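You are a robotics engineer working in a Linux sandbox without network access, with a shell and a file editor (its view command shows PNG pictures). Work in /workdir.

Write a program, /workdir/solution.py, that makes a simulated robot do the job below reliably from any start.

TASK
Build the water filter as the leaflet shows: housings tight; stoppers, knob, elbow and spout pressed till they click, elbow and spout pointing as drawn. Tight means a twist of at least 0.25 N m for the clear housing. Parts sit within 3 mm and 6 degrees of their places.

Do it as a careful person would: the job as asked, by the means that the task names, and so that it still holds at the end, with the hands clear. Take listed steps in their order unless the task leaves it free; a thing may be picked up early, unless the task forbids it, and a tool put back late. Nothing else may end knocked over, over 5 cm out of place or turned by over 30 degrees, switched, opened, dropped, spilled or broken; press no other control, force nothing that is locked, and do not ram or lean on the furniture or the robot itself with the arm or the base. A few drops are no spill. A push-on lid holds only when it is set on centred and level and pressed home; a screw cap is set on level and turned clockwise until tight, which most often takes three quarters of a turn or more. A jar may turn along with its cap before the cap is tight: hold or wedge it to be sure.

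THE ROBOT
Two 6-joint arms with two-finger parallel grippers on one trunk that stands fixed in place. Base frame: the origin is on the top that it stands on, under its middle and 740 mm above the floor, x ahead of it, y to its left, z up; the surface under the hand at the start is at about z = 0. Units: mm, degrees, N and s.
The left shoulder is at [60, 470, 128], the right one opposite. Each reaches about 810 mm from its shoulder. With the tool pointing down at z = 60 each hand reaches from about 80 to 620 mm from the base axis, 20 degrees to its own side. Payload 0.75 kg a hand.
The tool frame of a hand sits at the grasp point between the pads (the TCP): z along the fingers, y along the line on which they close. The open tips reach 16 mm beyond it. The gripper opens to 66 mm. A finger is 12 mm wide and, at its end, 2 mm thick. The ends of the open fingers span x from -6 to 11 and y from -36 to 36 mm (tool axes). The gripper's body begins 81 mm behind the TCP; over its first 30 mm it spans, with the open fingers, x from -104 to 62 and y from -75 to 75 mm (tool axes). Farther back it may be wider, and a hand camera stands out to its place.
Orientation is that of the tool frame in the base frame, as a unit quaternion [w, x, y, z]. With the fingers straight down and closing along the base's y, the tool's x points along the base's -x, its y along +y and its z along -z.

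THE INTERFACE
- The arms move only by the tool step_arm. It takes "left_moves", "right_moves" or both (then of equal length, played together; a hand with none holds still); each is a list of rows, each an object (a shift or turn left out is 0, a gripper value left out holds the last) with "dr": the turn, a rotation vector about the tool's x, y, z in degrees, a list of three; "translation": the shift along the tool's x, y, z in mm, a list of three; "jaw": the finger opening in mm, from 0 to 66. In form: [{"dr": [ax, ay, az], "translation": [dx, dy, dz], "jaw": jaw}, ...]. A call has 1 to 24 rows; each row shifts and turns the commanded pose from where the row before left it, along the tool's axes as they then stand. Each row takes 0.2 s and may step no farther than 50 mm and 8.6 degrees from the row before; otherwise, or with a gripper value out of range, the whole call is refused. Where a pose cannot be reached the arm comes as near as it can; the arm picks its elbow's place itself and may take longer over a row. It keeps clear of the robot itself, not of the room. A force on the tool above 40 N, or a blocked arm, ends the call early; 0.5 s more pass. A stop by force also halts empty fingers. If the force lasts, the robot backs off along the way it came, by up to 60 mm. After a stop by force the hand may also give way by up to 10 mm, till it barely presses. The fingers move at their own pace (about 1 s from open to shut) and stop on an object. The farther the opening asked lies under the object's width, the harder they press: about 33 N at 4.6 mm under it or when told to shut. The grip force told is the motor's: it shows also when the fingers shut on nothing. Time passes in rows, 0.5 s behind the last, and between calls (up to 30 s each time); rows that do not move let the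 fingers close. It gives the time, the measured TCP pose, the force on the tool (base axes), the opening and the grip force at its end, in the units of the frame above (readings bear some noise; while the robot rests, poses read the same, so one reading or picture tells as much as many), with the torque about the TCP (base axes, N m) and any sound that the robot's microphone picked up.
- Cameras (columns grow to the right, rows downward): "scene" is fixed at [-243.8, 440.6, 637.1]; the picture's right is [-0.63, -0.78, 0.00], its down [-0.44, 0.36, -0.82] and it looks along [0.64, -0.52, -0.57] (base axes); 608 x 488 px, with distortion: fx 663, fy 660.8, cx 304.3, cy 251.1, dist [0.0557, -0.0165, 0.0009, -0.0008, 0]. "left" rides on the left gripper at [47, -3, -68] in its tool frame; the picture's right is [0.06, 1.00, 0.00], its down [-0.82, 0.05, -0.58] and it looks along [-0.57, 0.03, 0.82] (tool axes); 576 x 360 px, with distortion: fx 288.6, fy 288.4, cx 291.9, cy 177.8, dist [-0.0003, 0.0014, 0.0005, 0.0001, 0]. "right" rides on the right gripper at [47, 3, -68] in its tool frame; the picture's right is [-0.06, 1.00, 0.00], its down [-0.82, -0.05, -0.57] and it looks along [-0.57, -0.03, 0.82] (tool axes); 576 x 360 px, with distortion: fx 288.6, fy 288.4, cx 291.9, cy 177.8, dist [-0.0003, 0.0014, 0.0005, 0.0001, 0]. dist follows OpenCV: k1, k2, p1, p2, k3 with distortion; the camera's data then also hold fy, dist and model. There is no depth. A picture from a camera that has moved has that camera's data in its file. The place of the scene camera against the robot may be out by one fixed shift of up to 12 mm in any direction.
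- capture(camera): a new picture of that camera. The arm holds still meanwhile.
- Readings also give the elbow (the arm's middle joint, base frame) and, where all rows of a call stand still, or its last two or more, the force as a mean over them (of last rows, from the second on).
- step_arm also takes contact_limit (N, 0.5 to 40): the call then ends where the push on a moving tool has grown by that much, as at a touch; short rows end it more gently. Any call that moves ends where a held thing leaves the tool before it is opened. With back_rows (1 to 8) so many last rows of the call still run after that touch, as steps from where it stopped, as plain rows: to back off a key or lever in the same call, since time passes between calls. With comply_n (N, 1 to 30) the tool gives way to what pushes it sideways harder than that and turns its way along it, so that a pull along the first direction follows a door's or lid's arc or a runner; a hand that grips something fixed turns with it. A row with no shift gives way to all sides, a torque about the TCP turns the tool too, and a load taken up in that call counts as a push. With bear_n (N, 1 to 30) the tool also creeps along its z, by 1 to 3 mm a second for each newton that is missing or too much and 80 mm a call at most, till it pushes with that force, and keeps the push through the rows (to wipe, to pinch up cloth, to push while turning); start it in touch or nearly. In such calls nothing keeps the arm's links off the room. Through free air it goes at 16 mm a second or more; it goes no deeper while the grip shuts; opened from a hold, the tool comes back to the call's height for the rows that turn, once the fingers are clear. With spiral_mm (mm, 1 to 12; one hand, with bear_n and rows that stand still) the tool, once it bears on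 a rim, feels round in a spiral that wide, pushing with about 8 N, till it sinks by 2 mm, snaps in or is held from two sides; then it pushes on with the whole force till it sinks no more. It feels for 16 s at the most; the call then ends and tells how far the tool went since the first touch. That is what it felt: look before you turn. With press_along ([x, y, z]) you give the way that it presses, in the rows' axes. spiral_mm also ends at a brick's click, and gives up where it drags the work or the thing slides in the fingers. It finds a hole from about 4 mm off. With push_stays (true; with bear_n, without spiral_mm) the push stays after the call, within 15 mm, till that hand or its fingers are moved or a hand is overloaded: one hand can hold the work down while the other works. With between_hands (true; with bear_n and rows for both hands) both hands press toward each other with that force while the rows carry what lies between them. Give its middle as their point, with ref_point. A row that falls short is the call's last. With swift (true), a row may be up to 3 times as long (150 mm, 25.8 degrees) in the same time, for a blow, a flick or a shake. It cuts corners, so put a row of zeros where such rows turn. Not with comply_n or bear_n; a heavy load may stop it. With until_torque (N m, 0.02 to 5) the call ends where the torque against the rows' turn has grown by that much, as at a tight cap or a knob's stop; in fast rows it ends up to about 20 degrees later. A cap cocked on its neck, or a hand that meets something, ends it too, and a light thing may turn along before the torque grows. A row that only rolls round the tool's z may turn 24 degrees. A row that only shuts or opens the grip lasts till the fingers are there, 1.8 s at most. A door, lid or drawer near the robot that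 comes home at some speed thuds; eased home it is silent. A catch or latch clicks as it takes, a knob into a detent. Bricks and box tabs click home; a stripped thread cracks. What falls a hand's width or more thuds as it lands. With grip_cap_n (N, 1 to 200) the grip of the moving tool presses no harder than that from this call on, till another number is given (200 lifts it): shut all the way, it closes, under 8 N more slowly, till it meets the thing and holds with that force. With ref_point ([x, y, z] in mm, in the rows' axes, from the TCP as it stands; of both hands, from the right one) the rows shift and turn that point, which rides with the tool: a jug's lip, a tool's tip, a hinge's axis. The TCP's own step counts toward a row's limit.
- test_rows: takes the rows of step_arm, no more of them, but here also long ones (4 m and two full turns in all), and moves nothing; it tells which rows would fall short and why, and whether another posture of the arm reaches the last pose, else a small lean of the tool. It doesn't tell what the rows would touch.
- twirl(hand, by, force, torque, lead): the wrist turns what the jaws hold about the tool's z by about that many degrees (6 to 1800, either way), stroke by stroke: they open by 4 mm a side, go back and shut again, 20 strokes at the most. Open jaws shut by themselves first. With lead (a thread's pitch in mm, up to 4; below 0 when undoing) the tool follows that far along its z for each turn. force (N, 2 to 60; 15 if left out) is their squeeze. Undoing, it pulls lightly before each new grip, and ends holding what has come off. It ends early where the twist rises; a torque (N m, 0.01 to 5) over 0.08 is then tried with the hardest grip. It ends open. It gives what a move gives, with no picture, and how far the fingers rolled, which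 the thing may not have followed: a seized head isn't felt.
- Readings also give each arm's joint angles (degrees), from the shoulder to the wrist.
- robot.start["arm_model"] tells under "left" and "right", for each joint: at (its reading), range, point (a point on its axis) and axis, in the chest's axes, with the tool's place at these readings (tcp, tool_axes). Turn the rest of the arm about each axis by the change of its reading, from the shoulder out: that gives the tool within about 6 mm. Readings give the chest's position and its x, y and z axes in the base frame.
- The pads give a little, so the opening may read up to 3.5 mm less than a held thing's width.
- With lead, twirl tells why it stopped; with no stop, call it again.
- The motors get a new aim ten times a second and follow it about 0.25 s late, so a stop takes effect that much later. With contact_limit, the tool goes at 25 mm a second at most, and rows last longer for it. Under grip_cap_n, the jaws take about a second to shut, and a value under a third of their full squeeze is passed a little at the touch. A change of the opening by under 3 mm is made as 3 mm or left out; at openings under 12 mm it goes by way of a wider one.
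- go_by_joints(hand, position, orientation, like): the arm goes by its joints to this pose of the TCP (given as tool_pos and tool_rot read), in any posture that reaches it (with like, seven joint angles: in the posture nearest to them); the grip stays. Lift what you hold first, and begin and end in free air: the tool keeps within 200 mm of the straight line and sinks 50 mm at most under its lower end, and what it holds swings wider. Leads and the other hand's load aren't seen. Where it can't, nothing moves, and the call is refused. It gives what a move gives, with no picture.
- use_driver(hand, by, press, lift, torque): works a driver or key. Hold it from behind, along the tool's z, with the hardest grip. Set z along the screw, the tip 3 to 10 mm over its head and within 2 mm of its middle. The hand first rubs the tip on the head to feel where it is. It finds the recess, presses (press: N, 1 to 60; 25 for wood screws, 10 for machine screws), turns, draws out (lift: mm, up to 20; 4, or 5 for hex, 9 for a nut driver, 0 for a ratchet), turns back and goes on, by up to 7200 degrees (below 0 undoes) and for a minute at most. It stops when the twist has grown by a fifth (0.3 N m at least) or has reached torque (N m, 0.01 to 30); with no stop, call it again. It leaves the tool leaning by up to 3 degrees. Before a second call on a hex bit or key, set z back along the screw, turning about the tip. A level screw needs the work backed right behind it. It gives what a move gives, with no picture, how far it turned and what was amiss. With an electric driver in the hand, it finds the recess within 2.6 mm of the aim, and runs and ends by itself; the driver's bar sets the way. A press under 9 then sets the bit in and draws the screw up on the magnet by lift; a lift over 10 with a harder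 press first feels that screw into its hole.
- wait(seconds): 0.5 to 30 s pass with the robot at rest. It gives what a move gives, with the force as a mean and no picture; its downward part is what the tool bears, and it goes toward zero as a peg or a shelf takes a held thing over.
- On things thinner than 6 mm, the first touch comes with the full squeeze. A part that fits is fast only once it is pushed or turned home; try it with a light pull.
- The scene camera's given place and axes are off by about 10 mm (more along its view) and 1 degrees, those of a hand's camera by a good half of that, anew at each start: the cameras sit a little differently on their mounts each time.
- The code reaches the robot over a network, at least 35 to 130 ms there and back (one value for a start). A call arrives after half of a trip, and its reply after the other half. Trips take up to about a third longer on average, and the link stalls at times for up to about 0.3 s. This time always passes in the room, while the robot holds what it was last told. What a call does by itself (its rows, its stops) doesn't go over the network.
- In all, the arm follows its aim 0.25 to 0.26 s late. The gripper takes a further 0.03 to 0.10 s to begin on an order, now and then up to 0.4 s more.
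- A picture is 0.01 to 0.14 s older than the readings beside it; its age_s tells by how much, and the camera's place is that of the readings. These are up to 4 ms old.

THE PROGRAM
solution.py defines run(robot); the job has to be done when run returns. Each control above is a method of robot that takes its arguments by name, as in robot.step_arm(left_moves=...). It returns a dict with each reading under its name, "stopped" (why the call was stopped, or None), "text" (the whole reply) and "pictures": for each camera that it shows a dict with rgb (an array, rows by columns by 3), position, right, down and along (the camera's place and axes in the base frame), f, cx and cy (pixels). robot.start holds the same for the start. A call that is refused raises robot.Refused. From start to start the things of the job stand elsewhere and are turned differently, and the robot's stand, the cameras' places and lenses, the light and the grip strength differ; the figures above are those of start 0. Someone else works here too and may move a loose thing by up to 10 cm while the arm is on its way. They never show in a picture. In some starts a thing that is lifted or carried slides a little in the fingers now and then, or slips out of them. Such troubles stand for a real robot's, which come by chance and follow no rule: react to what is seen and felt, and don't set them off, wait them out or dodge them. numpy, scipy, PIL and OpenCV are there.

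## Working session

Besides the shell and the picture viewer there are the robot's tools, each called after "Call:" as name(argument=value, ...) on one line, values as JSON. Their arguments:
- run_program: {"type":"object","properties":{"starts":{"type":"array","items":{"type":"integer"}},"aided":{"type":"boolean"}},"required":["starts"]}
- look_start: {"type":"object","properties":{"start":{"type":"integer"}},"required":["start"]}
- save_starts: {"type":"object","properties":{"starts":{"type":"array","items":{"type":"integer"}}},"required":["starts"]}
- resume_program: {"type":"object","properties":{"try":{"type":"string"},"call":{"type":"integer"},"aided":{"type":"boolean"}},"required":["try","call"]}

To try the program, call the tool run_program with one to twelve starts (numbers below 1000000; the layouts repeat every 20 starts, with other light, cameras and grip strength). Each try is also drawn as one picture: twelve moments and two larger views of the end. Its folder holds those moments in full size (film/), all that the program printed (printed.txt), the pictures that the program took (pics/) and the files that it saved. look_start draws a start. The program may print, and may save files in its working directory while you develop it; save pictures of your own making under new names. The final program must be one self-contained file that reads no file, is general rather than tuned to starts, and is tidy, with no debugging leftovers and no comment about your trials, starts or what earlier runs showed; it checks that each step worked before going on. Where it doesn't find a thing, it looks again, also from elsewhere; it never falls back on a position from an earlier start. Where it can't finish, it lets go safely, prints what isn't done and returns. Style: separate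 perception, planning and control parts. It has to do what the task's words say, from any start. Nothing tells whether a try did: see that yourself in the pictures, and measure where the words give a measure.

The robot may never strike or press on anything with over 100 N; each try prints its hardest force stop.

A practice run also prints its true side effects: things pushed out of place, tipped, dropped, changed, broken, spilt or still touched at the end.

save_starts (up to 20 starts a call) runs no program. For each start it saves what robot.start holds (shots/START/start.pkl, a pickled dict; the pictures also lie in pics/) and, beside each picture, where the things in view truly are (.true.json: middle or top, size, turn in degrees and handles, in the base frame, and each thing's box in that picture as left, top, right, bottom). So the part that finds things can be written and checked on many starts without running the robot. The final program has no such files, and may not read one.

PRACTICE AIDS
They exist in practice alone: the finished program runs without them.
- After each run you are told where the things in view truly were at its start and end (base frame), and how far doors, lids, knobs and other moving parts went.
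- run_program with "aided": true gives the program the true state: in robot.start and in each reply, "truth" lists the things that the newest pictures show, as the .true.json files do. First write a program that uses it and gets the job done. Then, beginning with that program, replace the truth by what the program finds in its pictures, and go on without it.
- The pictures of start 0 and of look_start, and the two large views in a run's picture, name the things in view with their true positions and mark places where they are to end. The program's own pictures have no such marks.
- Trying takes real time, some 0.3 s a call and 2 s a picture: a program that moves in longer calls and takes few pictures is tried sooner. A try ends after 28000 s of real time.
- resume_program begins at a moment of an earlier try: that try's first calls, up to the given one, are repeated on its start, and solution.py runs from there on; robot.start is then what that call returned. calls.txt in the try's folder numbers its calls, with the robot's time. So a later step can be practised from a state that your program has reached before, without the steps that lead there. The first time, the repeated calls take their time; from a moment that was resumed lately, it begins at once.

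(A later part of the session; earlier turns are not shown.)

```bash
cd /workdir && ls runs | tail -15 && wc -l src/*.py && cat dev/exp.py && head -c 14000 runs/049_start215/log.txt
```

```text
047_start179
047_start180
047_start186
047_start189
048_start199
048_start200
048_start208
048_start210
048_start213
048_start214
048_start215
048_start216
049_start199
049_start213
049_start215
    99 src/a_geometry.py
   202 src/b_shapes.py
   158 src/c_parts.py
   100 src/d_kinematics.py
   291 src/e_vision.py
   100 src/f_calibration.py
   194 src/g_finder.py
   170 src/h_world.py
   368 src/i_planner.py
   161 src/k_arm.py
    69 src/l_rig.py
   188 src/m_scout.py
   334 src/n_handler.py
   180 src/o_job.py
  2614 total
MAX_CALLS=230
[3]   find v0 r220 base ['1.11  [296.1 -75.1  51.1] y6 t1']
[17]   find v6 r220 left tray ['0.97  [346.5 251.3  -4.7] y177 t3']
[24]   find v9 r210 white cartridge ['0.89  [445.3 160.9  44.2] y180 t1']
[24]   find v9 r210 black cartridge ['0.79  [444.3 336.3  54.2] y180 t1']
[24]   find v9 r210 orange cartridge ['0.67  [444.2 249.   48.7] y-180 t0']
[24]   find v9 r210 ring ['0.66  [266.  334.5   6.5] y180 t0']
[24]   find v9 r210 stopper ['0.70  [360.1 198.9   9.1] y-180 t0', '0.65  [363.1 335.4   9.8] y-180 t4', '0.56  [348.2 126.3   8.8] y-180 t3']
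[27]   find v10 r220 base ['1.06  [291.2 -79.2  32.5] y5 t1']
[41]   find v16 r220 right tray ['1.02  [ 338.1 -393.7    2.9] y-177 t2']
[49]   find v19 r210 housing ['1.01  [ 438.1 -388.5   68.4] y-180 t2', '0.99  [ 441.1 -472.8   68.8] y-180 t1', '0.85  [ 430.7 -305.8   71.9] y-180 t0']
[49]   find v19 r210 drip catcher ['1.04  [ 255.2 -436.9   11.6] y-87 t2']
[49]   find v19 r210 knob ['0.90  [ 370.9 -281.1   12.8] y180 t0']
[49]   find v19 r210 spout ['1.08  [ 352.4 -436.3   78.3] y-87 t3']
[49]   find v19 r210 elbow ['0.81  [ 299.8 -307.6   13. ] y124 t90']
[56]   find v22 r200.0 ring ['0.78  [262.6 315.2  21.6] y180 t0', '0.72  [266.2 245.9   7.3] y-180 t8']
[56] MOVE ring [265.7 246.2   9.7] y-180 t7 left w52 lean-30 cost9.2 -> [ 384.3 -109.9   32.5] d4.0,36.0 154s
[59]   track v23 q0.99 n386 [ 5.7 -2.2  6.7] [ 3.9  1.6 -0.2]
[59] FAILURE Failure('the ring has moved') ['_bring', 'take', '_grip']
[65]   find v26 r30 ring []
[65] EXAMINE False ring [271.5 243.8  16.5] y152 t3 TRUE [266. 240.  14.] y-90.0 t0
[65] FAILURE Lost('the ring is not where it was') []
[65] SEARCH ring [271.5 243.8  16.5] y152 t3 TRUE [266. 240.  14.] y-90.0 t0
[71]   find v29 r110 stopper ['0.74  [363.2 195.2   9.3] y-180 t1']
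[71]   find v29 r110 stopper ['0.67  [371.4 321.8  10.7] y-0 t49']
[71]   find v29 r110 ring ['0.70  [267.4 331.6  13.3] y180 t0']
[71]   find v29 r200.0 ring ['0.69  [267.5 246.5   9.6] y-180 t4', '0.59  [267.  159.9   6.5] y180 t0']
[77]   find v32 r30 ring []
[77] EXAMINE False ring [267.5 246.5   9.6] y-180 t4 TRUE [266. 240.  14.] y-90.0 t0
[83]   find v35 r30 ring []
[83] EXAMINE False ring [267.  159.9   6.5] y180 t0 TRUE [266. 156.  14.] y-90.0 t0
[89]   find v38 r110 ring ['0.70  [267.3 246.6  10.9] y180 t3']
[89]   find v38 r200.0 ring ['0.61  [267.  161.3  10.1] y180 t1', '0.63  [269.4 241.3   4.8] y180 t8']
[95]   find v41 r30 ring []
[95] EXAMINE False ring [267.  161.3  10.1] y180 t1 TRUE [266. 156.  14.] y-90.0 t0
[101]   find v44 r30 ring []
[101] EXAMINE False ring [269.4 241.3   4.8] y180 t8 TRUE [266. 240.  14.] y-90.0 t0
[107]   find v47 r110 stopper ['0.85  [365.8 330.6  14.4] y-180 t3']
[107]   find v47 r110 stopper []
[107]   find v47 r110 spout ['0.68  [ 343.4 -390.6   79. ] y-89 t2']
[107]   find v47 r200.0 ring ['0.65  [265.5 239.    8.7] y-180 t3', '0.66  [267.7 161.4   7.9] y-180 t9']
[113]   find v50 r30 ring []
[113] EXAMINE False ring [265.5 239.    8.7] y-180 t3 TRUE [266. 240.  14.] y-90.0 t0
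[119]   find v53 r30 ring []
[119] EXAMINE False ring [267.7 161.4   7.9] y-180 t9 TRUE [266. 156.  14.] y-90.0 t0
[125]   find v56 r110 white cartridge ['0.78  [439.6 158.7  48.7] y-180 t0']
[125]   find v56 r110 ring ['0.94  [272.  148.1  17.7] y-180 t4']
[125]   find v56 r110 stopper []
[125]   find v56 r110 stopper []
[125]   find v56 r110 ring ['0.69  [262.9 328.1   9.8] y-180 t2']
[125]   find v56 r200.0 ring ['0.62  [271.2 231.5  13.3] y-180 t0', '0.61  [265.4 322.7   2.5] y180 t7']
[131]   find v59 r30 ring []
[131] EXAMINE False ring [271.2 231.5  13.3] y-180 t0 TRUE [266. 240.  14.] y-90.0 t0
[137]   find v62 r30 ring []
[137] EXAMINE False ring [265.4 322.7   2.5] y180 t7 TRUE [266. 324.  14.] y-90.0 t0
[143]   find v65 r110 base ['0.68  [295.6 -88.3  32. ] y5 t2']
[143]   find v65 r110 ring ['0.81  [274.2 162.3  13.3] y179 t0']
[143]   find v65 r110 stopper []
[143]   find v65 r110 elbow []
[143]   find v65 r110 ring ['0.79  [268.  325.3  21.9] y-180 t2']
[143]   find v65 r200.0 ring ['0.96  [274.  246.6  13.3] y-180 t0']
[149]   find v68 r30 ring []
[149] EXAMINE False ring [274.  246.6  13.3] y-180 t0 TRUE [266. 240.  14.] y-90.0 t0
[155]   find v71 r110 base []
[155]   find v71 r110 ring []
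[155]   find v71 r110 right tray ['0.80  [ 327.7 -480.7    6.5] y-86 t0']
[155]   find v71 r110 housing []
[155]   find v71 r110 spout ['0.79  [ 338.4 -451.7   78.9] y-79 t0']
[155]   find v71 r110 ring ['0.78  [271.  330.6  13.3] y180 t0']
[155]   find v71 r200.0 ring ['0.70  [270.9 245.8  13.3] y152 t0']
[161]   find v74 r30 ring []
[161] EXAMINE False ring [270.9 245.8  13.3] y152 t0 TRUE [266. 240.  14.] y-90.0 t0
[167]   find v77 r110 base []
[167]   find v77 r110 black cartridge ['0.89  [437.9 329.3  42.5] y-180 t1']
[167]   find v77 r110 orange cartridge ['0.85  [438.  244.7  48.7] y-180 t0']
[167]   find v77 r110 ring []
[167]   find v77 r200.0 ring []
[174]   find v80 r110 white cartridge []
[174]   find v80 r110 black cartridge []
[174]   find v80 r110 orange cartridge ['0.66  [446.  228.5  48.7] y-180 t0']
[174]   find v80 r110 ring ['0.90  [267.1 333.1  20.3] y-180 t2']
[174]   find v80 r200.0 ring []
[181]   find v83 r110 base ['0.94  [287.  -80.9  33.7] y4 t0']
[181]   find v83 r110 black cartridge ['0.76  [445.5 336.4  48.7] y-180 t0']
[181]   find v83 r110 orange cartridge ['0.97  [443.6 247.3  50.7] y-180 t1']
[181]   find v83 r110 right tray ['0.74  [ 328.9 -468.9   15.9] y-88 t6']
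[181]   find v83 r200.0 ring []
[188]   find v86 r110 left tray ['0.85  [346.9 242.9   0.3] y180 t1']
[188]   find v86 r200.0 ring []
[195]   find v89 r110 ring ['0.73  [269.  167.3  10.1] y-180 t1']
[195]   find v89 r110 elbow ['0.73  [ 301.6 -309.1    9. ] y127 t90']
[195]   find v89 r110 ring ['0.68  [258.4 231.7  24.9] y180 t7']
[195]   find v89 r200.0 ring ['0.55  [265.3 247.   13.3] y152 t0']
[202]   find v92 r30 ring []
[202] EXAMINE False ring [265.3 247.   13.3] y152 t0 TRUE [266. 240.  14.] y-90.0 t0
[208]   find v95 r110 left tray []
[208]   find v95 r200.0 ring []
[215]   find v98 r200.0 ring []
[222]   find v101 r200.0 ring []
[229]   find v104 r110 right tray ['1.17  [ 337.6 -392.7    6.6] y-177 t0']
[229]   find v104 r110 spout ['1.17  [ 352.2 -437.2   78.4] y-87 t3']
[229]   find v104 r200.0 ring []
[231] Traceback (most recent call last):
  File "/workdir/src/o_job.py", line 53, in _mount
    if self._advance(kind, on_base):
       ~~~~~~~~~~~~~^^^^^^^^^^^^^^^
  File "/workdir/dev/rec.py", line 27, in g
    r = f(*a, **k)
  File "/workdir/src/o_job.py", line 66, in _advance
    raise Lost(thing)
<run_path>.Lost: the ring is not where it was

During handling of the above exception, another exception occurred:

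Traceback (most recent call last):
  File "/workdir/src/o_job.py", line 175, in run
    job.build()
    ~~~~~~~~~^^
  File "/workdir/src/o_job.py", line 34, in build
    self._mount(*step[0])
    ~~~~~~~~~~~^^^^^^^^^^
  File "/workdir/src/o_job.py", line 56, in _mount
    self._recover(failure)
    ~~~~~~~~~~~~~^^^^^^^^^
  File "/workdir/dev/rec.py", line 27, in g
    r = f(*a, **k)
  File "/workdir/src/o_job.py", line 150, in _recover
    self.scout.search(failure.thing)
    ~~~~~~~~~~~~~~~~~^^^^^^^^^^^^^^^
  File "/workdir/dev/rec.py", line 27, in g
    r = f(*a, **k)
  File "/workdir/src/m_scout.py", line 170, in search
    views = self.rig.views_of(centre, SEARCH_DISTANCE)
  File "/workdir/src/l_rig.py", line 57, in views_of
    views.append(self.look_at(arm.side, target, (distance, *wish)))
                 ~~~~~~~~~~~~^^^^^^^^^^^^^^^^^^^^^^^^^^^^^^^^^^^^^
  File "/workdir/src/l_rig.py", line 66, in look_at
    self.travel(arm, vantage(self.world, arm.model, hand, np.atleast_2d(target), wish, arm.held))
    ~~~~~~~~~~~^^^^^^^^^^^^^^^^^^^^^^^^^^^^^^^^^^^^^^^^^^^^^^^^^^^^^^^^^^^^^^^^^^^^^^^^^^^^^^^^^^
  File "/workdir/src/l_rig.py", line 40, in travel
    arm.follow([stop], 40.0)
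    ~~~~~~~~~~^^^^^^^^^^^^^^
  File "/workdir/src/k_arm.py", line 123, in follow
    self.drive(aims, step, **options)
    ~~~~~~~~~~^^^^^^^^^^^^^^^^^^^^^^^
  File "/workdir/src/k_arm.py", line 114, in drive
    self.send(rows, **options)
    ~~~~~~~~~^^^^^^^^^^^^^^^^^
  File "/workdir/src/k_arm.py", line 88, in send
    self.read(self.robot.step_arm(**{self.side + "_moves": rows[first:first + 24]}, **options))
              ~~~~~~~~~~~~~~~~~~~^^^^^^^^^^^^^^^^^^^^^^^^^^^^^^^^^^^^^^^^^^^^^^^^^^^^^^^^^^^^^
  File "/workdir/dev/rec.py", line 13, in call
    if _N['calls'] > MAX_CALLS: raise RuntimeError('too many calls')
                                ^^^^^^^^^^^^^^^^^^^^^^^^^^^^^^^^^^^^
RuntimeError: too many calls

During handling of the above exception, another exception occurred:

Traceback (most recent call last):
  File "/workdir/dev/rec.py", line 82, in run
    if not RESUME: return _run(robot)
                          ~~~~^^^^^^^
  File "/workdir/src/o_job.py", line 180, in run
    job.stand_clear()
    ~~~~~~~~~~~~~~~^^
  File "/workdir/src/o_job.py", line 168, in stand_clear
    self.rig.park(arm)
    ~~~~~~~~~~~~~^^^^^
  File "/workdir/src/l_rig.py", line 36, in park
    self.travel(arm, PARKED)
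    ~~~~~~~~~~~^^^^^^^^^^^^^
  File "/workdir/src/l_rig.py", line 40, in travel
    arm.follow([stop], 40.0)
    ~~~~~~~~~~^^^^^^^^^^^^^^
  File "/workdir/src/k_arm.py", line 123, in follow
    self.drive(aims, step, **options)
    ~~~~~~~~~~^^^^^^^^^^^^^^^^^^^^^^^
  File "/workdir/src/k_arm.py", line 114, in drive
    self.send(rows, **options)
    ~~~~~~~~~^^^^^^^^^^^^^^^^^
  File "/workdir/src/k_arm.py", line 88, in send
    self.read(self.robot.step_arm(**{self.side + "_moves": rows[first:first + 24]}, **options))
              ~~~~~~~~~~~~~~~~~~~^^^^^^^^^^^^^^^^^^^^^^^^^^^^^^^^^^^^^^^^^^^^^^^^^^^^^^^^^^^^^
  File "/workdir/dev/rec.py", line 13, in call
    if _N['calls'] > MAX_CALLS: raise RuntimeError('too many calls')
                                ^^^^^^^^^^^^^^^^^^^^^^^^^^^^^^^^^^^^
RuntimeError: too many calls

[231] END 521s cpu 139s views 106
```

```bash
cd /workdir && cat src/f_calibration.py src/m_scout.py
```

```text
# =============================================================================
# Perception, part two: calibrating both arms on the things that they see.
# =============================================================================

ARM_SPREADS = np.r_[[6, 6, 4, 1, 1, 1], [2.5, 1.5, 1.5, 4, 3, 2], [4, 3.5, 8, 0.4, 0.4, 0.4]]
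READING_SPREADS = np.array([0.3, 0.3, 0.4, 0.08, 0.08, 0.08])
SHAPE_SPREADS = np.array([0.2, 0.2, 0.5, 0.4, 0.4, 0.05])
FINGER_SPREADS = np.array([0.15, 0.1, 0.3, 0.3, 0.3, 0.1])
FINGERTIP_SPREAD = 9.0


class Calibration:
    """Least squares over the arms' errors and the poses of resting things, from all sightings of them."""

    def __init__(self, models):
        self.models = models
        self.values = np.zeros(18 * len(models))
        self.stiffness = np.diag(1 / np.tile(ARM_SPREADS, len(models)) ** 2)
        self.homes, self.columns, self.sightings = {}, {}, []
        for model in models:
            typical = model.joints_for(shift(*(model.root[:3, 3] * (1, 0.3, 1) + (280, 0, 0))) @ turn(y=180))
            slope = self._camera_slope(model, typical, model.tool(typical))[:3]
            slope[:, self._arm_columns(model)][:, 12:] = 0
            self.stiffness += slope.T @ slope / FINGERTIP_SPREAD ** 2
        self.covariance = np.linalg.inv(self.stiffness)

    def _arm_columns(self, model):
        first = 18 * self.models.index(model)
        return slice(first, first + 18)

    def _camera_slope(self, model, joints, frame):
        """How the camera moves, in this frame, with each unknown."""
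        links = model.links(joints)
        slope = np.zeros((6, len(self.values)))
        slope[:, self._arm_columns(model)] = np.hstack([
            carry_motion(inverse(frame) @ model.root), joint_motions(links, frame),
            carry_motion(inverse(frame) @ links[-1] @ model.mount)])
        return slope

    def add_thing(self, thing, home, covariance):
        """Takes in a thing that is thought to be at home, within this covariance."""
        self.homes[thing] = home
        self.columns[thing] = slice(len(self.values), len(self.values) + 6)
        self.values = np.r_[self.values, to_vector(inverse(home) @ thing.pose)]
        self.stiffness = block_diag(self.stiffness, np.linalg.inv(covariance))
        self.covariance = block_diag(self.covariance, covariance)

    def _expect(self, model, joints, thing):
        """The pose of a thing (None: the fingers) in the camera, its slope by the unknowns, and its noise."""
        tool = model.tool(joints)
        pose = tool if thing is None else thing.pose
        slope = -self._camera_slope(model, joints, pose)
        if thing is None:
            slope[:, self._arm_columns(model)][:, :12] = 0
            noise = np.diag(FINGER_SPREADS ** 2)
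        else:
            slope[:, self.columns[thing]] = np.eye(6)
            noise = spread_about(tool, pose, READING_SPREADS) + np.diag(SHAPE_SPREADS ** 2)
        return inverse(tool @ model.mount) @ pose, slope, noise

    def doubt(self, view, thing):
        """The covariance of where the thing will show in this view."""
        _, slope, noise = self._expect(view.model, view.joints, thing)
        return slope @ self.covariance @ slope.T + noise

    def camera_doubt(self, view, pose):
        """The covariance of where a thing that truly has this pose will show in this view."""
        slope = self._camera_slope(view.model, view.joints, pose)
        return slope @ self.covariance @ slope.T

    def add_sighting(self, view, thing, fit, weight=1.0):
        values, axes = np.linalg.eigh(weight * fit.information + 1e-9 * np.eye(6))
        root = np.sqrt(np.maximum(values, 1e-9))[:, None] * axes.T
        self.sightings.append((view.model, view.joints, thing, inverse(view.pose) @ fit.pose, root,
                               np.linalg.solve(root.T, weight * fit.pull)))

    def forget_things(self):
        """Drops all sightings but those of the fingers."""
        self.sightings = [sighting for sighting in self.sightings if sighting[2] is None]

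    def solve(self, rounds=3):
        for number in range(rounds):
            matrix, pull = self.stiffness.copy(), -self.stiffness @ self.values
            for model, joints, thing, seen, root, target in self.sightings:
                expected, slope, noise = self._expect(model, joints, thing)
                miss = target - root @ to_vector(inverse(seen) @ expected)
                weight = np.linalg.inv(np.eye(6) + root @ noise @ root.T)
                if number:
                    weight /= 1 + miss @ weight @ miss / 16
                slope = root @ slope
                matrix += slope.T @ weight @ slope
                pull += slope.T @ weight @ miss
            self.covariance = np.linalg.inv(matrix)
            self.values = self.values + self.covariance @ pull
            for model in self.models:
                model.set_errors(self.values[self._arm_columns(model)])
            for thing, columns in self.columns.items():
                thing.pose = self.homes[thing] @ from_vector(self.values[columns])


# =============================================================================
# Control, part two: looking round the table.
# =============================================================================

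TABLE_MIDDLE = np.array([330.0, -80.0, 30.0])
BASE_LOOKS = [(310, 40, 0, 60), (300, 20, 20, -80), (300, 10, -20, 120), (300, 10, 0, -140), (300, 50, 10, -20)]
TRAY_LOOKS = [(340, 0, 20, 100), (340, 0, -20, -100), (330, 30, 0, 0)]
CONTENTS = {LEFT_TRAY: [*CARTRIDGES, RING, STOPPER], RIGHT_TRAY: [HOUSING, CATCHER, KNOB, SPOUT, ELBOW]}
SMALL_PARTS = [STOPPER, ELBOW]
SEARCH_DISTANCE, SEARCH_RADIUS = 330.0, 200.0


def regions_round(point):
    """Middles of regions that cover the table, from this point outward."""
    middles = grid_of((130, 330, 530), range(-620, 621, 248), [20])
    return [np.r_[point[:2], 20.0], *middles[np.argsort(length(middles - point))]]


class Survey:
    """The first look round: it finds the base, the trays and the parts, and calibrates the arms on them."""

    def __init__(self, rig):
        self.rig, self.world = rig, rig.world
        self.calibration = Calibration(rig.models)
        self.views = []

    def run(self):
        for side, kind, sense in (("left", LEFT_TRAY, 1), ("right", RIGHT_TRAY, -1)):
            self._circle(side, BASE, TABLE_MIDDLE, BASE_LOOKS)
            first = len(self.views)
            tray = self._circle(side, kind, TABLE_MIDDLE + (35, 320 * sense, 0), TRAY_LOOKS)
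            for part in CONTENTS[kind]:
                self._gather(part, self.views[first:], tray.middle, 210)
        for tray in self.world.all(*TRAYS):
            self._complete(tray)
        self._sight_all()
        for tray in self.world.all(*TRAYS):
            self._orient(tray)
        self.world.mark_explored()

    def _orient(self, tray):
        """A tray looks much the same turned round. The parts on its racks tell which way it stands."""
        def miss(pose):
            return min(length(apply(pose, racks) - thing.pose[:3, 3]).min() for kind, (owner, racks) in RACKS.items()
                       if owner is tray.kind for thing in self.world.all(kind))

        tray.pose = min(tray.pose, tray.pose @ turn(z=180), key=miss)

    def _complete(self, tray):
        """Looks farther and farther from a tray for the parts that were not seen on it."""
        for centre in regions_round(tray.middle + 60 * unit(TABLE_MIDDLE - tray.middle)):
            missing = [kind for kind in CONTENTS[tray.kind] if len(self.world.all(kind)) < PARTS.count(kind)]
            if not missing:
                return
            views = self.rig.views_of(centre, SEARCH_DISTANCE)
            self.views += views
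            for kind in missing:
                self._gather(kind, views, centre, SEARCH_RADIUS)
        raise Failure(f"a {missing[0].name} is not on the table")

    def _look(self, side, target, wish):
        view = self.rig.look_at(side, target, wish)
        self.views.append(view)
        if sum(other.model is view.model for other in self.views) <= 5:
            self._sight_fingers(view)
            self._solve()
        return view

    def _circle(self, side, kind, region, wishes):
        """Finds the base or a tray from high up, then looks at it from all sides."""
        known = self.world.all(kind)
        for number, offset in enumerate([(0, 0, 0), (0, 130, 0), (0, -130, 0), (-100, 0, 0), (80, 0, 0)]):
            target = (known[0].middle if known else region) + offset
            view = self._look(side, target, (450, 15, 0, 40 * number))
            fits = Finder(self.world, kind, [view], *known).find(
                target, 220, doubt=functools.partial(self.calibration.camera_doubt, view))
            if fits:
                break
        else:
            raise Failure(f"the {kind.name} is not in sight")
        thing = known[0] if known else self._enter(kind, self.world.at_rest(kind, fits[0].pose))
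        self.calibration.add_sighting(view, thing, fits[0], 0.2)
        self._solve()
        for wish in wishes:
            view = self._look(side, thing.middle + 20 * UP, wish)
            for other in self.world.all(BASE, kind):
                self._sight(view, other, wide=True)
                self._solve()
        return thing

    def _enter(self, kind, pose):
        """Adds a thing. Those that stand on a floor tell the calibration what is level."""
        rest = self.world.at_rest(kind, pose)
        thing = self.world.add(kind, pose)
        if is_upright(rest) and is_upright(pose) and abs(rest[2, 3] - pose[2, 3]) < 9:
            self.calibration.add_thing(thing, rest, spread_of(kind, rest, 50, 1.0 if kind in TRAYS else 0.3, 0.03, 15))
        else:
            self.calibration.add_thing(thing, pose, spread_of(kind, pose, 10, 5, 4, 6))
        return thing

    def _gather(self, kind, views, centre, radius):
        """Finds as many parts of this kind as are still missing."""
        missing = PARTS.count(kind) - len(self.world.all(kind))
        finder = Finder(self.world, kind, views)
        for fit in finder.find(centre, radius, missing, LIKELY if kind in SMALL_PARTS else FOUND) if missing else []:
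            thing = self._enter(kind, fit.pose)
            thing.sure = kind not in SMALL_PARTS or (quality(kind, fit) > SURE and is_upright(fit.pose))
            for view in views:
                self._sight(view, thing)
            self._solve()

    def _sight_fingers(self, view):
        fit = FingerFitter(view).fit(view.tool, self.calibration.doubt(view, None))
        if fit.score > 0.45:
            self.calibration.add_sighting(view, None, fit)

    def _sight(self, view, thing, wide=False):
        fitter = Fitter([view], thing.kind.solids, self.world.blockers(thing))
        if wide:
            fit = fitter.fit(thing.pose, 2 * self.calibration.doubt(view, thing))
        else:
            fit = fitter.fit(thing.pose, spread_of(thing.kind, thing.pose, 1.5, 1.0, 0.7, 2), 0)
        if fit.score > FOUND * thing.kind.clarity and fit.count >= (20 if thing.kind.pinches else 80):
            self.calibration.add_sighting(view, thing, fit, 0.15 if thing.kind in (*TRAYS, HOUSING, ELBOW) else 1.0)

    def _sight_all(self):
        """Measures everything anew, now that it is known what hides what."""
        self.calibration.forget_things()
        for view in self.views:
            for thing in self.calibration.homes:
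                if thing.sure and length(thing.middle - view.pose[:3, 3]) < 560:
                    self._sight(view, thing)
        self._solve()

    def _solve(self):
        self.calibration.solve()
        for view in self.views:
            view.refresh()


class Scout:
    """Looks for things that have been moved or have fallen."""

    def __init__(self, rig):
        self.rig, self.world = rig, rig.world

    def examine(self, thing, seats=()):
        """Takes a close look at where a thing should be, and tells whether it is there.

        For a thing that should be in a seat, the base is measured in the same pictures.
        """
        base, size = self.world.base, length(thing.kind.bounds.high - thing.kind.bounds.low)
        views = self.rig.views_of(thing.middle, 140 + 0.5 * size)
        fits = Finder(self.world, thing.kind, views, thing).find(thing.middle, 30, hints=[thing.pose, *seats])
        thing.sure = bool(fits)
        if fits:
            self.world.move(thing, fits[0].pose)
        for seat in seats:
            fit = track_socket(Fitter(views, BASE.solids, self.world.blockers(base)), base.pose, seat)
            if quality(BASE, fit) > FOUND:
                self.world.move(base, fit.pose)
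        return thing.sure

    def search(self, thing):
        """Finds a lost thing: first near its last place, twice, as it may still be on the move, then all over."""
        last, regions = thing.pose, regions_round(thing.middle)
        for centre in regions[:1] + regions:
            views = self.rig.views_of(centre, SEARCH_DISTANCE)
            self._review(views, thing)
            finder = Finder(self.world, thing.kind, views, thing)
            for fit in finder.find(centre, SEARCH_RADIUS, 2, LIKELY, [last, *self.world.seats(thing.kind)]):
                self.world.move(thing, fit.pose)
                if self.examine(thing):
                    return
            self.world.move(thing, last)
        raise GiveUp(f"the {thing.kind.name} is lost")

    def _review(self, views, sought):
        """Follows up the other things in these views that have been pushed aside."""
        for thing in self.world.loose(BASE, *TRAYS, *PARTS):
            finder = Finder(self.world, thing.kind, views, thing)
            fit = finder.fitter.fit(thing.pose, spread_of(thing.kind, thing.pose, 0.5, 0.3, 0.2, 0.3), 0)
            if thing is not sought and fit.count > 50 and quality(thing.kind, fit) < LIKELY:
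                for fit in finder.find(thing.middle, 110, hints=[thing.pose]):
                    self.world.move(thing, fit.pose)
                    thing.sure = thing.kind not in SMALL_PARTS
```

```bash
cd /workdir && cat dev/env.py dev/rec.py dev/stub.py; cat src/d_kinematics.py
```

```text
import glob, pickle, sys, json, time, os
os.environ['OPENBLAS_NUM_THREADS']='1'
sys.path.insert(0,'/workdir/dev')
for _f in sorted(glob.glob('/workdir/src/*.py')): exec(compile(open(_f).read(),_f,'exec'))
from mont import montage
np.set_printoptions(precision=2, suppress=True, linewidth=200)
def draw(v,items,scale=1.5,step=4,in_hand=False,mask=False):
    im=np.clip(v.image[:,:,::-1],0,255).astype(np.uint8).copy()
    if mask: im[v.free==0,0]=160
    im=cv2.resize(im,None,fx=scale,fy=scale,interpolation=cv2.INTER_CUBIC)
    for it in items:
        for c in Fitter([v],it[0],in_hand=in_hand).contours(it[1],step):
            for u in c.pixels: cv2.circle(im,tuple(np.round(((u+.5)*scale-.5)*16).astype(int).tolist()),11,it[2] if len(it)>2 else (0,0,255),-1,cv2.LINE_AA,4)
    return im
def save(ims,cols,scale=1.0,labels=None,name='a'): cv2.imwrite(f'/workdir/view/{name}.jpg',montage(ims,cols,scale,labels),[1,92])
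def load_views(run):
    out=[]; f=open(f'/workdir/runs/{run}/views.pkl','rb')
    while True:
        try: out.append(pickle.load(f))
        except Exception: return out
_ST=pickle.load(open('/workdir/shots/0/start.pkl','rb'))
def mkview(d,errors=None,load=None):
    if d.get('load'): load=(Thing(KINDS[d['load'][0]],np.eye(4)),d['load'][1])
    m=ArmModel(d['side'],_ST); m.nominal_mount=d['mount0']; m.set_errors(d['errors'] if errors is None else errors)
    pic=dict(d['pic']); pic['rgb']=cv2.imdecode(pic['rgb'],1)
    v=View(pic,m,d['joints'],d['jaw'],load); v.truth=d['truth']; v.number=d['n']; return v
def crop(v,items,centre,size,out=400,step=3,in_hand=False,flip=True):
    c=v.pixels(np.array([centre],float))[0]; d=apply(inverse(v.pose),centre)[2]; half=size/2*v.focal[0]/d; s=out/(2*half)
    sg=-1 if flip else 1
    M=np.array([[sg*s,0,out/2-sg*s*c[0]],[0,sg*s,out/2-sg*s*c[1]]])
    im=cv2.warpAffine(np.clip(v.image[:,:,::-1],0,255).astype(np.uint8),M,(out,out),flags=cv2.INTER_CUBIC)
    for it in items:
        for k in Fitter([v],it[0],in_hand=in_hand).contours(it[1],step):
            for u in k.pixels@M[:,:2].T+M[:,2]: cv2.circle(im,tuple(np.round(u*16).astype(int).tolist()),14,it[2] if len(it)>2 else (0,0,255),-1,cv2.LINE_AA,4)
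    return im
def strength(v,solids,T,px=1.5,blockers=()):
    cs=Fitter([v],solids,blockers).contours(T,px)
    if not cs: return np.zeros(0)
    c=cs[0]; return length(sample(v.slope_x,c.pixels)*c.normals[:,:1]+sample(v.slope_y,c.pixels)*c.normals[:,1:])
def tune(par,build,vts,keys,span=1.5,N=9):
    for k in keys:
        ds=np.linspace(-span,span,N); sc=[]
        for d in ds:
            S=build({**par,k:par[k]+d}); sc.append(np.mean(np.sqrt(np.concatenate([strength(v,S,T) for v,T in vts]))))
        i=int(np.clip(np.argmax(sc),1,N-2)); l,m,r=sc[i-1:i+2]
        par[k]=round(float(par[k]+ds[i]+np.clip(0.5*(l-r)/min(l-2*m+r,-1e-9),-1,1)*(ds[1]-ds[0])),2)
    return par
KINDS={k.name:k for k in list(globals().values())+CARTRIDGES if isinstance(k,Kind)}
def replayed(run):
    E,TH=pickle.load(open(f'/workdir/runs/{run}/replay.pkl','rb')); W=World()
    for n,p in TH:
        if KINDS[n].rests: W.add(KINDS[n],p)
    W.mark_explored(); return W,[mkview(d,E[d['side']=='right']) for d in load_views(run)]
def snap(run,call):
    f=open(f'/workdir/runs/{run}/snaps.pkl','rb')
    while (d:=pickle.load(f))[0]<call: pass
    W=World(); W.things=[]
    for n,p,m,s in [e for e in d[1] if e[0] in KINDS]: t=W.add(KINDS[n],p); t.mounted,t.sure=m,s
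    M=[ArmModel(s,_ST) for s in('left','right')]
    for m,s in zip(M,d[2]): m.nominal_mount=s['M']; m.set_errors(s['E'])
    return W,M,[[(KINDS[n],p) for n,p in s] for s in d[3]],d[2]
def world_of(d):
    W=World()
    for n,p in d['world']: W.add(KINDS[n],p)
    return W
class _Fake:
    def __init__(s,cam,side): s.mount=ArmModel(side,_ST).mount; s.T=cam@inverse(s.mount)
    def tool(s,j): return s.T
def picview(path,jaw):
    j=json.load(open(path[:-4]+'.json')); j['rgb']=cv2.imread(path)[:,:,::-1]
    return View(j,_Fake(given_camera_pose(j),'left' if 'left' in path else 'right'),None,jaw)
def on_base(v,B):
    best=None
    for k in range(6):
        r=np.random.default_rng(k); g=(v.tool@from_vector(r.normal(size=6)*(4,4,4,2,2,2)*(k>0))@inverse(v.tool))@B
        f=Fitter([v],BASE.solids[:1]+[post(*n,157,173,17.8) for n in NECKS]+[post(*n,37,51,25.9,'as') for n in NECKS]+BASE.solids[10:11]).fit(g,spread_about(v.tool,g,[7,7,7,3,3,3]),6)
        if best is None or f.score*f.count>best.score*best.count: best=f
    v.model.T=B@inverse(best.pose)@v.model.T; v.refresh(); return best


# ---- dev recorder ----
import pickle as _pickle, time as _time, traceback as _tb, sys as _sys, json as _json
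np.set_printoptions(precision=1, suppress=True, linewidth=220)
_LOG = open('log.txt', 'w'); _VIEWS = open('views.pkl', 'wb'); _N = dict(calls=0, views=0, t=0, truth=None)
def log(*a):
    print(f"[{_N['calls']}]", *[round(float(x), 2) if isinstance(x, (float, np.floating)) else x for x in a], file=_LOG); _LOG.flush()
class Rec:
    def __init__(s, robot): s._r = robot; s.start = robot.start; s.Refused = robot.Refused; s.truth = robot.start.get('truth')
    def __getattr__(s, name):
        def call(**kw):
            if _N['calls'] > MAX_CALLS: raise RuntimeError('too many calls')
            r = getattr(s._r, name)(**kw); _N['calls'] += 1; s.truth = _N['truth'] = r.get('truth'); _N['t'] = r.get('time', _N['t'])
            if name == 'capture':
                s.pic = list(r['pictures'].values())[0]
                if 'heard' in r.get('text', ''): log('CAPTURE', r['text'][:300])
            else:
                extra = [l for l in r['text'].split('\n') if l and not l.startswith(('left_', 'right_', 'chest', 'time', 'left joints allow', 'right joints allow', 'truth', 'stops so far'))]
                if extra or r['stopped']: log('<<', ' | '.join(extra)[:170])
            return r
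        return call
def _wrap(owner, name, after=None, before=None):
    f = owner[name] if isinstance(owner, dict) else getattr(owner, name)
    def g(*a, **k):
        if before: before(*a, **k)
        r = f(*a, **k)
        if after: after(r, *a, **k)
        return r
    if isinstance(owner, dict): owner[name] = g
    else: setattr(owner, name, staticmethod(g) if isinstance(owner.__dict__[name], staticmethod) else g)
def _looked(v, self):
    v.number = _N['views']; _N['views'] += 1; pic = dict(self.robot.pic); pic['rgb'] = cv2.imencode('.jpg', np.asarray(pic['rgb']), [cv2.IMWRITE_JPEG_QUALITY, 98, cv2.IMWRITE_JPEG_SAMPLING_FACTOR, cv2.IMWRITE_JPEG_SAMPLING_FACTOR_444])[1]; W = _N['job'].world
    _pickle.dump(dict(n=v.number, call=_N['calls'], tag=_sys._getframe(2).f_code.co_name, side=self.side, pic=pic, joints=v.joints, jaw=v.jaw, errors=self.model.errors.copy(), mount0=self.model.nominal_mount, truth=self.robot.truth,
                      load=self.held and (self.held.kind.name, self.in_hand), world=[(t.kind.name, t.pose.copy()) for t in W.things if t is not self.held and t.kind.rests]), _VIEWS); _VIEWS.flush()
_wrap(Arm, 'look', _looked)
_TN = {'white cartridge': 'sediment', 'black cartridge': 'carbon', 'orange cartridge': 'ceramic'}
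def tstr(t):
    c = sorted([u for u in _N['truth'] or [] if _TN.get(t.kind.name, t.kind.name) in u['name']], key=lambda u: length(u['centre'] - t.middle))
    return f"TRUE {np.array(c[0]['centre'])} y{c[0]['yaw']} t{c[0]['tilt']}" if c else ''
def pstr(t): return f"{t.kind.name} {t.middle} y{wrap(heading(t.pose[:3, 0]) + 180):.0f} t{angle_between(t.pose[:3, 2], UP):.0f}"
def _fit(tag, kind, f, pose): log(' ', tag, f"v{_N['views'] - 1} q{quality(kind, f):.2f} n{f.count}", f.pose[:3, 3] - pose[:3, 3], turn_of(f.pose @ inverse(pose)))
_G = globals()
_wrap(_G, 'track', lambda f, fitter, kind, pose, reach=1: reach == 1 and _fit('track', kind, f, pose))
_wrap(_G, 'track_socket', lambda f, fitter, pose, seat: log('  socket', f'{f.score:.2f} n{f.count}', (f.pose @ inverse(pose) @ seat - seat)[:3, 3], turn_of(f.pose @ inverse(pose))))
_wrap(_G, 'track_in_hand', lambda f, v, r: _fit('inhand', v.load[0].kind, f, v.tool @ v.load[1]))
_wrap(_G, 'track_roll', lambda f, fitter, kind, pose: _fit('rollfit', kind, f, pose))
_wrap(Handler, '_roll', lambda r, s, arm, m, t: log('  ROLL', r, tstr(Thing(arm.held.kind, t)), tstr(s.world.base)))
_wrap(Finder, 'find', lambda r, s, c, rad, *a, **k: log('  find', f"v{_N['views'] - 1} r{rad}", s.kind.name, [f"{s.merit(f):.2f} {pstr(Thing(s.kind, f.pose))[len(s.kind.name):]}" for f in r]))
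_wrap(Handler, 'take', None, lambda s, m: log('MOVE', pstr(m.thing), m.side, f'w{m.hold.pinch.width} lean{m.hold.lean} cost{m.cost:.1f} ->', m.end[:3, 3], f'd{m.source.depth},{m.place.depth}', f"{_N['t']:.0f}s"))
_wrap(Handler, '_grip', lambda arm, s, m: log('  grip jaw', arm.jaw, arm.reply[arm.side + '_gripper_force'], 'off', to_vector(inverse(m.hold.tool) @ arm.hold.tool)[:3], tstr(m.thing)))
_wrap(Handler, '_lower', lambda r, s, arm, T, p: log('  lower', 'ok' if r else 'BLOCKED', (arm.tool @ arm.in_hand - T)[:3, 3], 'f', arm.force))
_wrap(Arm, 'bear', lambda r, arm, pose, F, point=(0, 0, 0): F[2] < -5 and log('  bear', -F[2], apply(arm.tool, point), 'f', arm.force))
_wrap(Handler, '_look_back', lambda r, s, arm, t: log('  put', pstr(t), 'sure' if t.sure else 'UNSURE', tstr(t)))
_TW = []
_wrap(Screwing, 'make_stroke', lambda r, s: s.tight and log('  stroke', s.arm.side, s.stroke, 'lean', s.hold.lean, 'free', np.round(100 * np.array(s.free_twists)).astype(int)))
_wrap(Screwing, '_turn_to', lambda r, s, *a, **k: _TW.append(round(100 * s.arm.moment[2])))
_wrap(Screwing, '_wind_up', lambda r, s: log('  windup', round(s.turned), s.tight, _TW), lambda s: _TW.__init__([round(100 * s.arm.moment[2])]))
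_wrap(Handler, 'screw', lambda r, *a: log('SCREWED', r))
_wrap(Handler, 'press_home', lambda r, *a: log('POKE', a[1].clicked))
for _n in ('pressing_stance', 'steering_stance'): _wrap(Planner, _n, lambda m, s, t, _n=_n: log('STANCE', _n[:5], pstr(t), 'askew', min(askew(t, q) for q in s.world.seats(t.kind)), m.side, f'w{m.hold.pinch.width} lean{m.hold.lean} cost{m.cost:.1f}'))
_wrap(Scout, 'examine', lambda r, s, t, *a: log('EXAMINE', r, pstr(t), tstr(t)))
_wrap(Scout, 'search', None, lambda s, t: log('SEARCH', pstr(t), tstr(t)))
_wrap(Job, '_recover', None, lambda s, e: log('FAILURE', repr(e), [f.name for f in _tb.extract_tb(e.__traceback__) if f.name != 'g'][2:]))
def _snapshot(job, *a):
    arms = [dict({k: getattr(a, k) for k in ('command', 'goal', 'sag', 'leaning', 'joints', 'jaw')}, E=a.model.errors, M=a.model.nominal_mount) for a in job.rig.arms.values()]
    _pickle.dump((_N['calls'], [(t.kind.name, t.pose, t.mounted, t.sure) for t in job.world.things], arms, [[(k.name, p) for k, p in s] for s in job.open_steps]), _SNAPS); _SNAPS.flush()
_SNAPS = open('snaps.pkl', 'wb'); _wrap(Job, '_advance', None, _snapshot)
_wrap(Job, '__init__', lambda r, s, robot: _N.update(job=s))
def restore(robot, folder, call):
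    f = open(f'/workdir/runs/{folder}/snaps.pkl', 'rb'); K = {k.name: k for k in list(_G.values()) + CARTRIDGES if isinstance(k, Kind)}
    while (d := _pickle.load(f))[0] < call: pass
    assert d[0] == call, d[0]
    robot.start = _pickle.load(open('/workdir/shots/0/start.pkl', 'rb')); job = Job(robot); W = job.world; W.things = []; _N['calls'] = call
    for n, p, m, s in [e for e in d[1] if e[0] in K]: t = W.add(K[n], p); t.mounted, t.sure = m, s
    for a, s in zip(job.rig.arms.values(), d[2]): a.model.nominal_mount = s.pop('M'); a.model.set_errors(s.pop('E')); a.__dict__.update(s)
    job.open_steps = [[(K[n], p) for n, p in s] for s in d[3]]; return job
_run = run
def run(robot):
    robot = Rec(robot); t = _time.process_time()
    try:
        if not RESUME: return _run(robot)
        job = restore(robot, *RESUME); EXPERIMENT(job); job.stand_clear()
    except GiveUp as e: log('GIVEUP', e)
    except Exception: log(_tb.format_exc()); print('dev: exception')
    finally: log('END', f"{_N['t']:.0f}s cpu {_time.process_time() - t:.0f}s views {_N['views']}")
MAX_CALLS = 1700; RESUME = None; EXPERIMENT = Job.build
import glob as _glob, os as _os
_os.environ['OPENBLAS_NUM_THREADS'] = '1'
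for _f in sorted(_glob.glob('/workdir/src/*.py')) + ['/workdir/dev/rec.py', '/workdir/dev/exp.py']:
    exec(compile(open(_f).read(), _f, 'exec'))


# =============================================================================
# Kinematics: where a hand truly is for given joint readings, and the reverse.
# =============================================================================

JOINT_AXES = (2, 1, 1, 2, 1, 2)
JOINT_SHIFTS = np.array([(0, 0, 0), (0, 0, 0), (60, 0, 300), (0, 0, 200), (0, 0, 100), (0, 0, 199.7)])
REAL_JOINTS = [0, 1, 3, 4, 5, 6]


def chain(root, joints):
    """The poses of the six links (the last is the tool) for one or many rows of joint angles."""
    joints = np.radians(joints)
    poses = []
    for k, axis in enumerate(JOINT_AXES):
        link = np.tile(shift(*JOINT_SHIFTS[k]), joints.shape[:-1] + (1, 1))
        i, j = (axis + 1) % 3, (axis + 2) % 3
        link[..., i, i] = link[..., j, j] = np.cos(joints[..., k])
        link[..., j, i] = np.sin(joints[..., k])
        link[..., i, j] = -link[..., j, i]
        poses.append((poses[-1] if poses else root) @ link)
    return poses


def solve_chain(root, tools):
    """Joint angles (elbow up, wrist bent down) for tool poses; not a number where out of reach."""
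    tools = inverse(root) @ tools
    upper, fore, hand = length(JOINT_SHIFTS[2]), JOINT_SHIFTS[3:5, 2].sum(), JOINT_SHIFTS[5, 2]
    crank = np.arctan2(JOINT_SHIFTS[2, 0], JOINT_SHIFTS[2, 2])
    wrist = tools[..., :3, 3] - hand * tools[..., :3, 2]
    span = length(wrist)
    span = np.where((span < upper + fore) & (span > 50), span, np.nan)
    waist = np.arctan2(wrist[..., 1], wrist[..., 0])
    shoulder = (np.arctan2(length(wrist[..., :2]), wrist[..., 2]) - crank
                - np.arccos((upper ** 2 + span ** 2 - fore ** 2) / (2 * upper * span)))
    elbow = np.pi + crank - np.arccos((upper ** 2 + fore ** 2 - span ** 2) / (2 * upper * fore))
    zero = np.zeros_like(waist)
    forearm = chain(np.eye(4), np.degrees(np.stack([waist, shoulder, elbow, zero, zero, zero], -1)))[2]
    rest = np.swapaxes(forearm[..., :3, :3], -1, -2) @ tools[..., :3, :3]
    return np.degrees(np.stack([waist, shoulder, elbow, np.arctan2(rest[..., 1, 2], rest[..., 0, 2]),
                                np.arccos(np.clip(rest[..., 2, 2], -1, 1)),
                                np.arctan2(rest[..., 2, 1], -rest[..., 2, 0])], -1))


class ArmModel:
    """One arm with its hand camera. Root, joint offsets and camera mount are found by calibration."""

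    def __init__(self, side, start):
        data = start["arm_model"][side]
        sense = np.sign(data["axis"][0][2])
        self.side = side
        self.signs = np.array([sense, 1, 1, sense, 1, sense])
        self.limits = np.sort(np.array(data["range"])[REAL_JOINTS] * self.signs[:, None], axis=1)
        self.nominal_root = shift(*np.round(np.add(start["chest position"], data["point"][1])))
        self.nominal_mount = inverse(self.read_tool(start)) @ given_camera_pose(start["pictures"][side])
        self.set_errors(np.zeros(18))

    def set_errors(self, errors):
        self.errors = errors
        self.root = self.nominal_root @ from_vector(errors[:6])
        self.offsets = errors[6:12]
        self.mount = self.nominal_mount @ from_vector(errors[12:])

    def read_tool(self, reply):
        pose = shift(*reply[self.side + "_tool_pos"])
        pose[:3, :3] = Rotation.from_quat(np.roll(reply[self.side + "_tool_rot"], -1)).as_matrix()
        return pose

    def read_joints(self, reply):
        """The joint readings, made finer by the reading of the tool's pose."""
        joints = np.array(reply[self.side + "_joint angles"])[REAL_JOINTS] * self.signs
        links = chain(self.nominal_root, joints)
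        weights = np.repeat([1 / 0.15, 1 / 0.05], 3)
        slope = joint_motions(links, links[-1]) * weights[:, None]
        miss = to_vector(inverse(links[-1]) @ self.read_tool(reply)) * weights
        return joints + np.linalg.solve(slope.T @ slope + np.eye(6) / 0.035 ** 2, slope.T @ miss)

    def links(self, joints):
        return chain(self.root, joints + self.offsets)

    def tool(self, joints):
        return self.links(joints)[-1]

    def nominal_tool(self, joints):
        """The tool's pose as the robot reads it and is told it."""
        return chain(self.nominal_root, joints)[-1]

    def joints_for(self, tools):
        return solve_chain(self.root, tools) - self.offsets


def joint_motions(links, frame):
    """Columns: the small motion, in this frame, that one degree of each joint gives the hand."""
    return np.column_stack([carry_motion(inverse(frame) @ link)[:, 3 + axis]
                            for link, axis in zip(links, JOINT_AXES)])


def given_camera_pose(picture):
    return from_axes(picture["right"], picture["down"], picture["along"], picture["position"])
```

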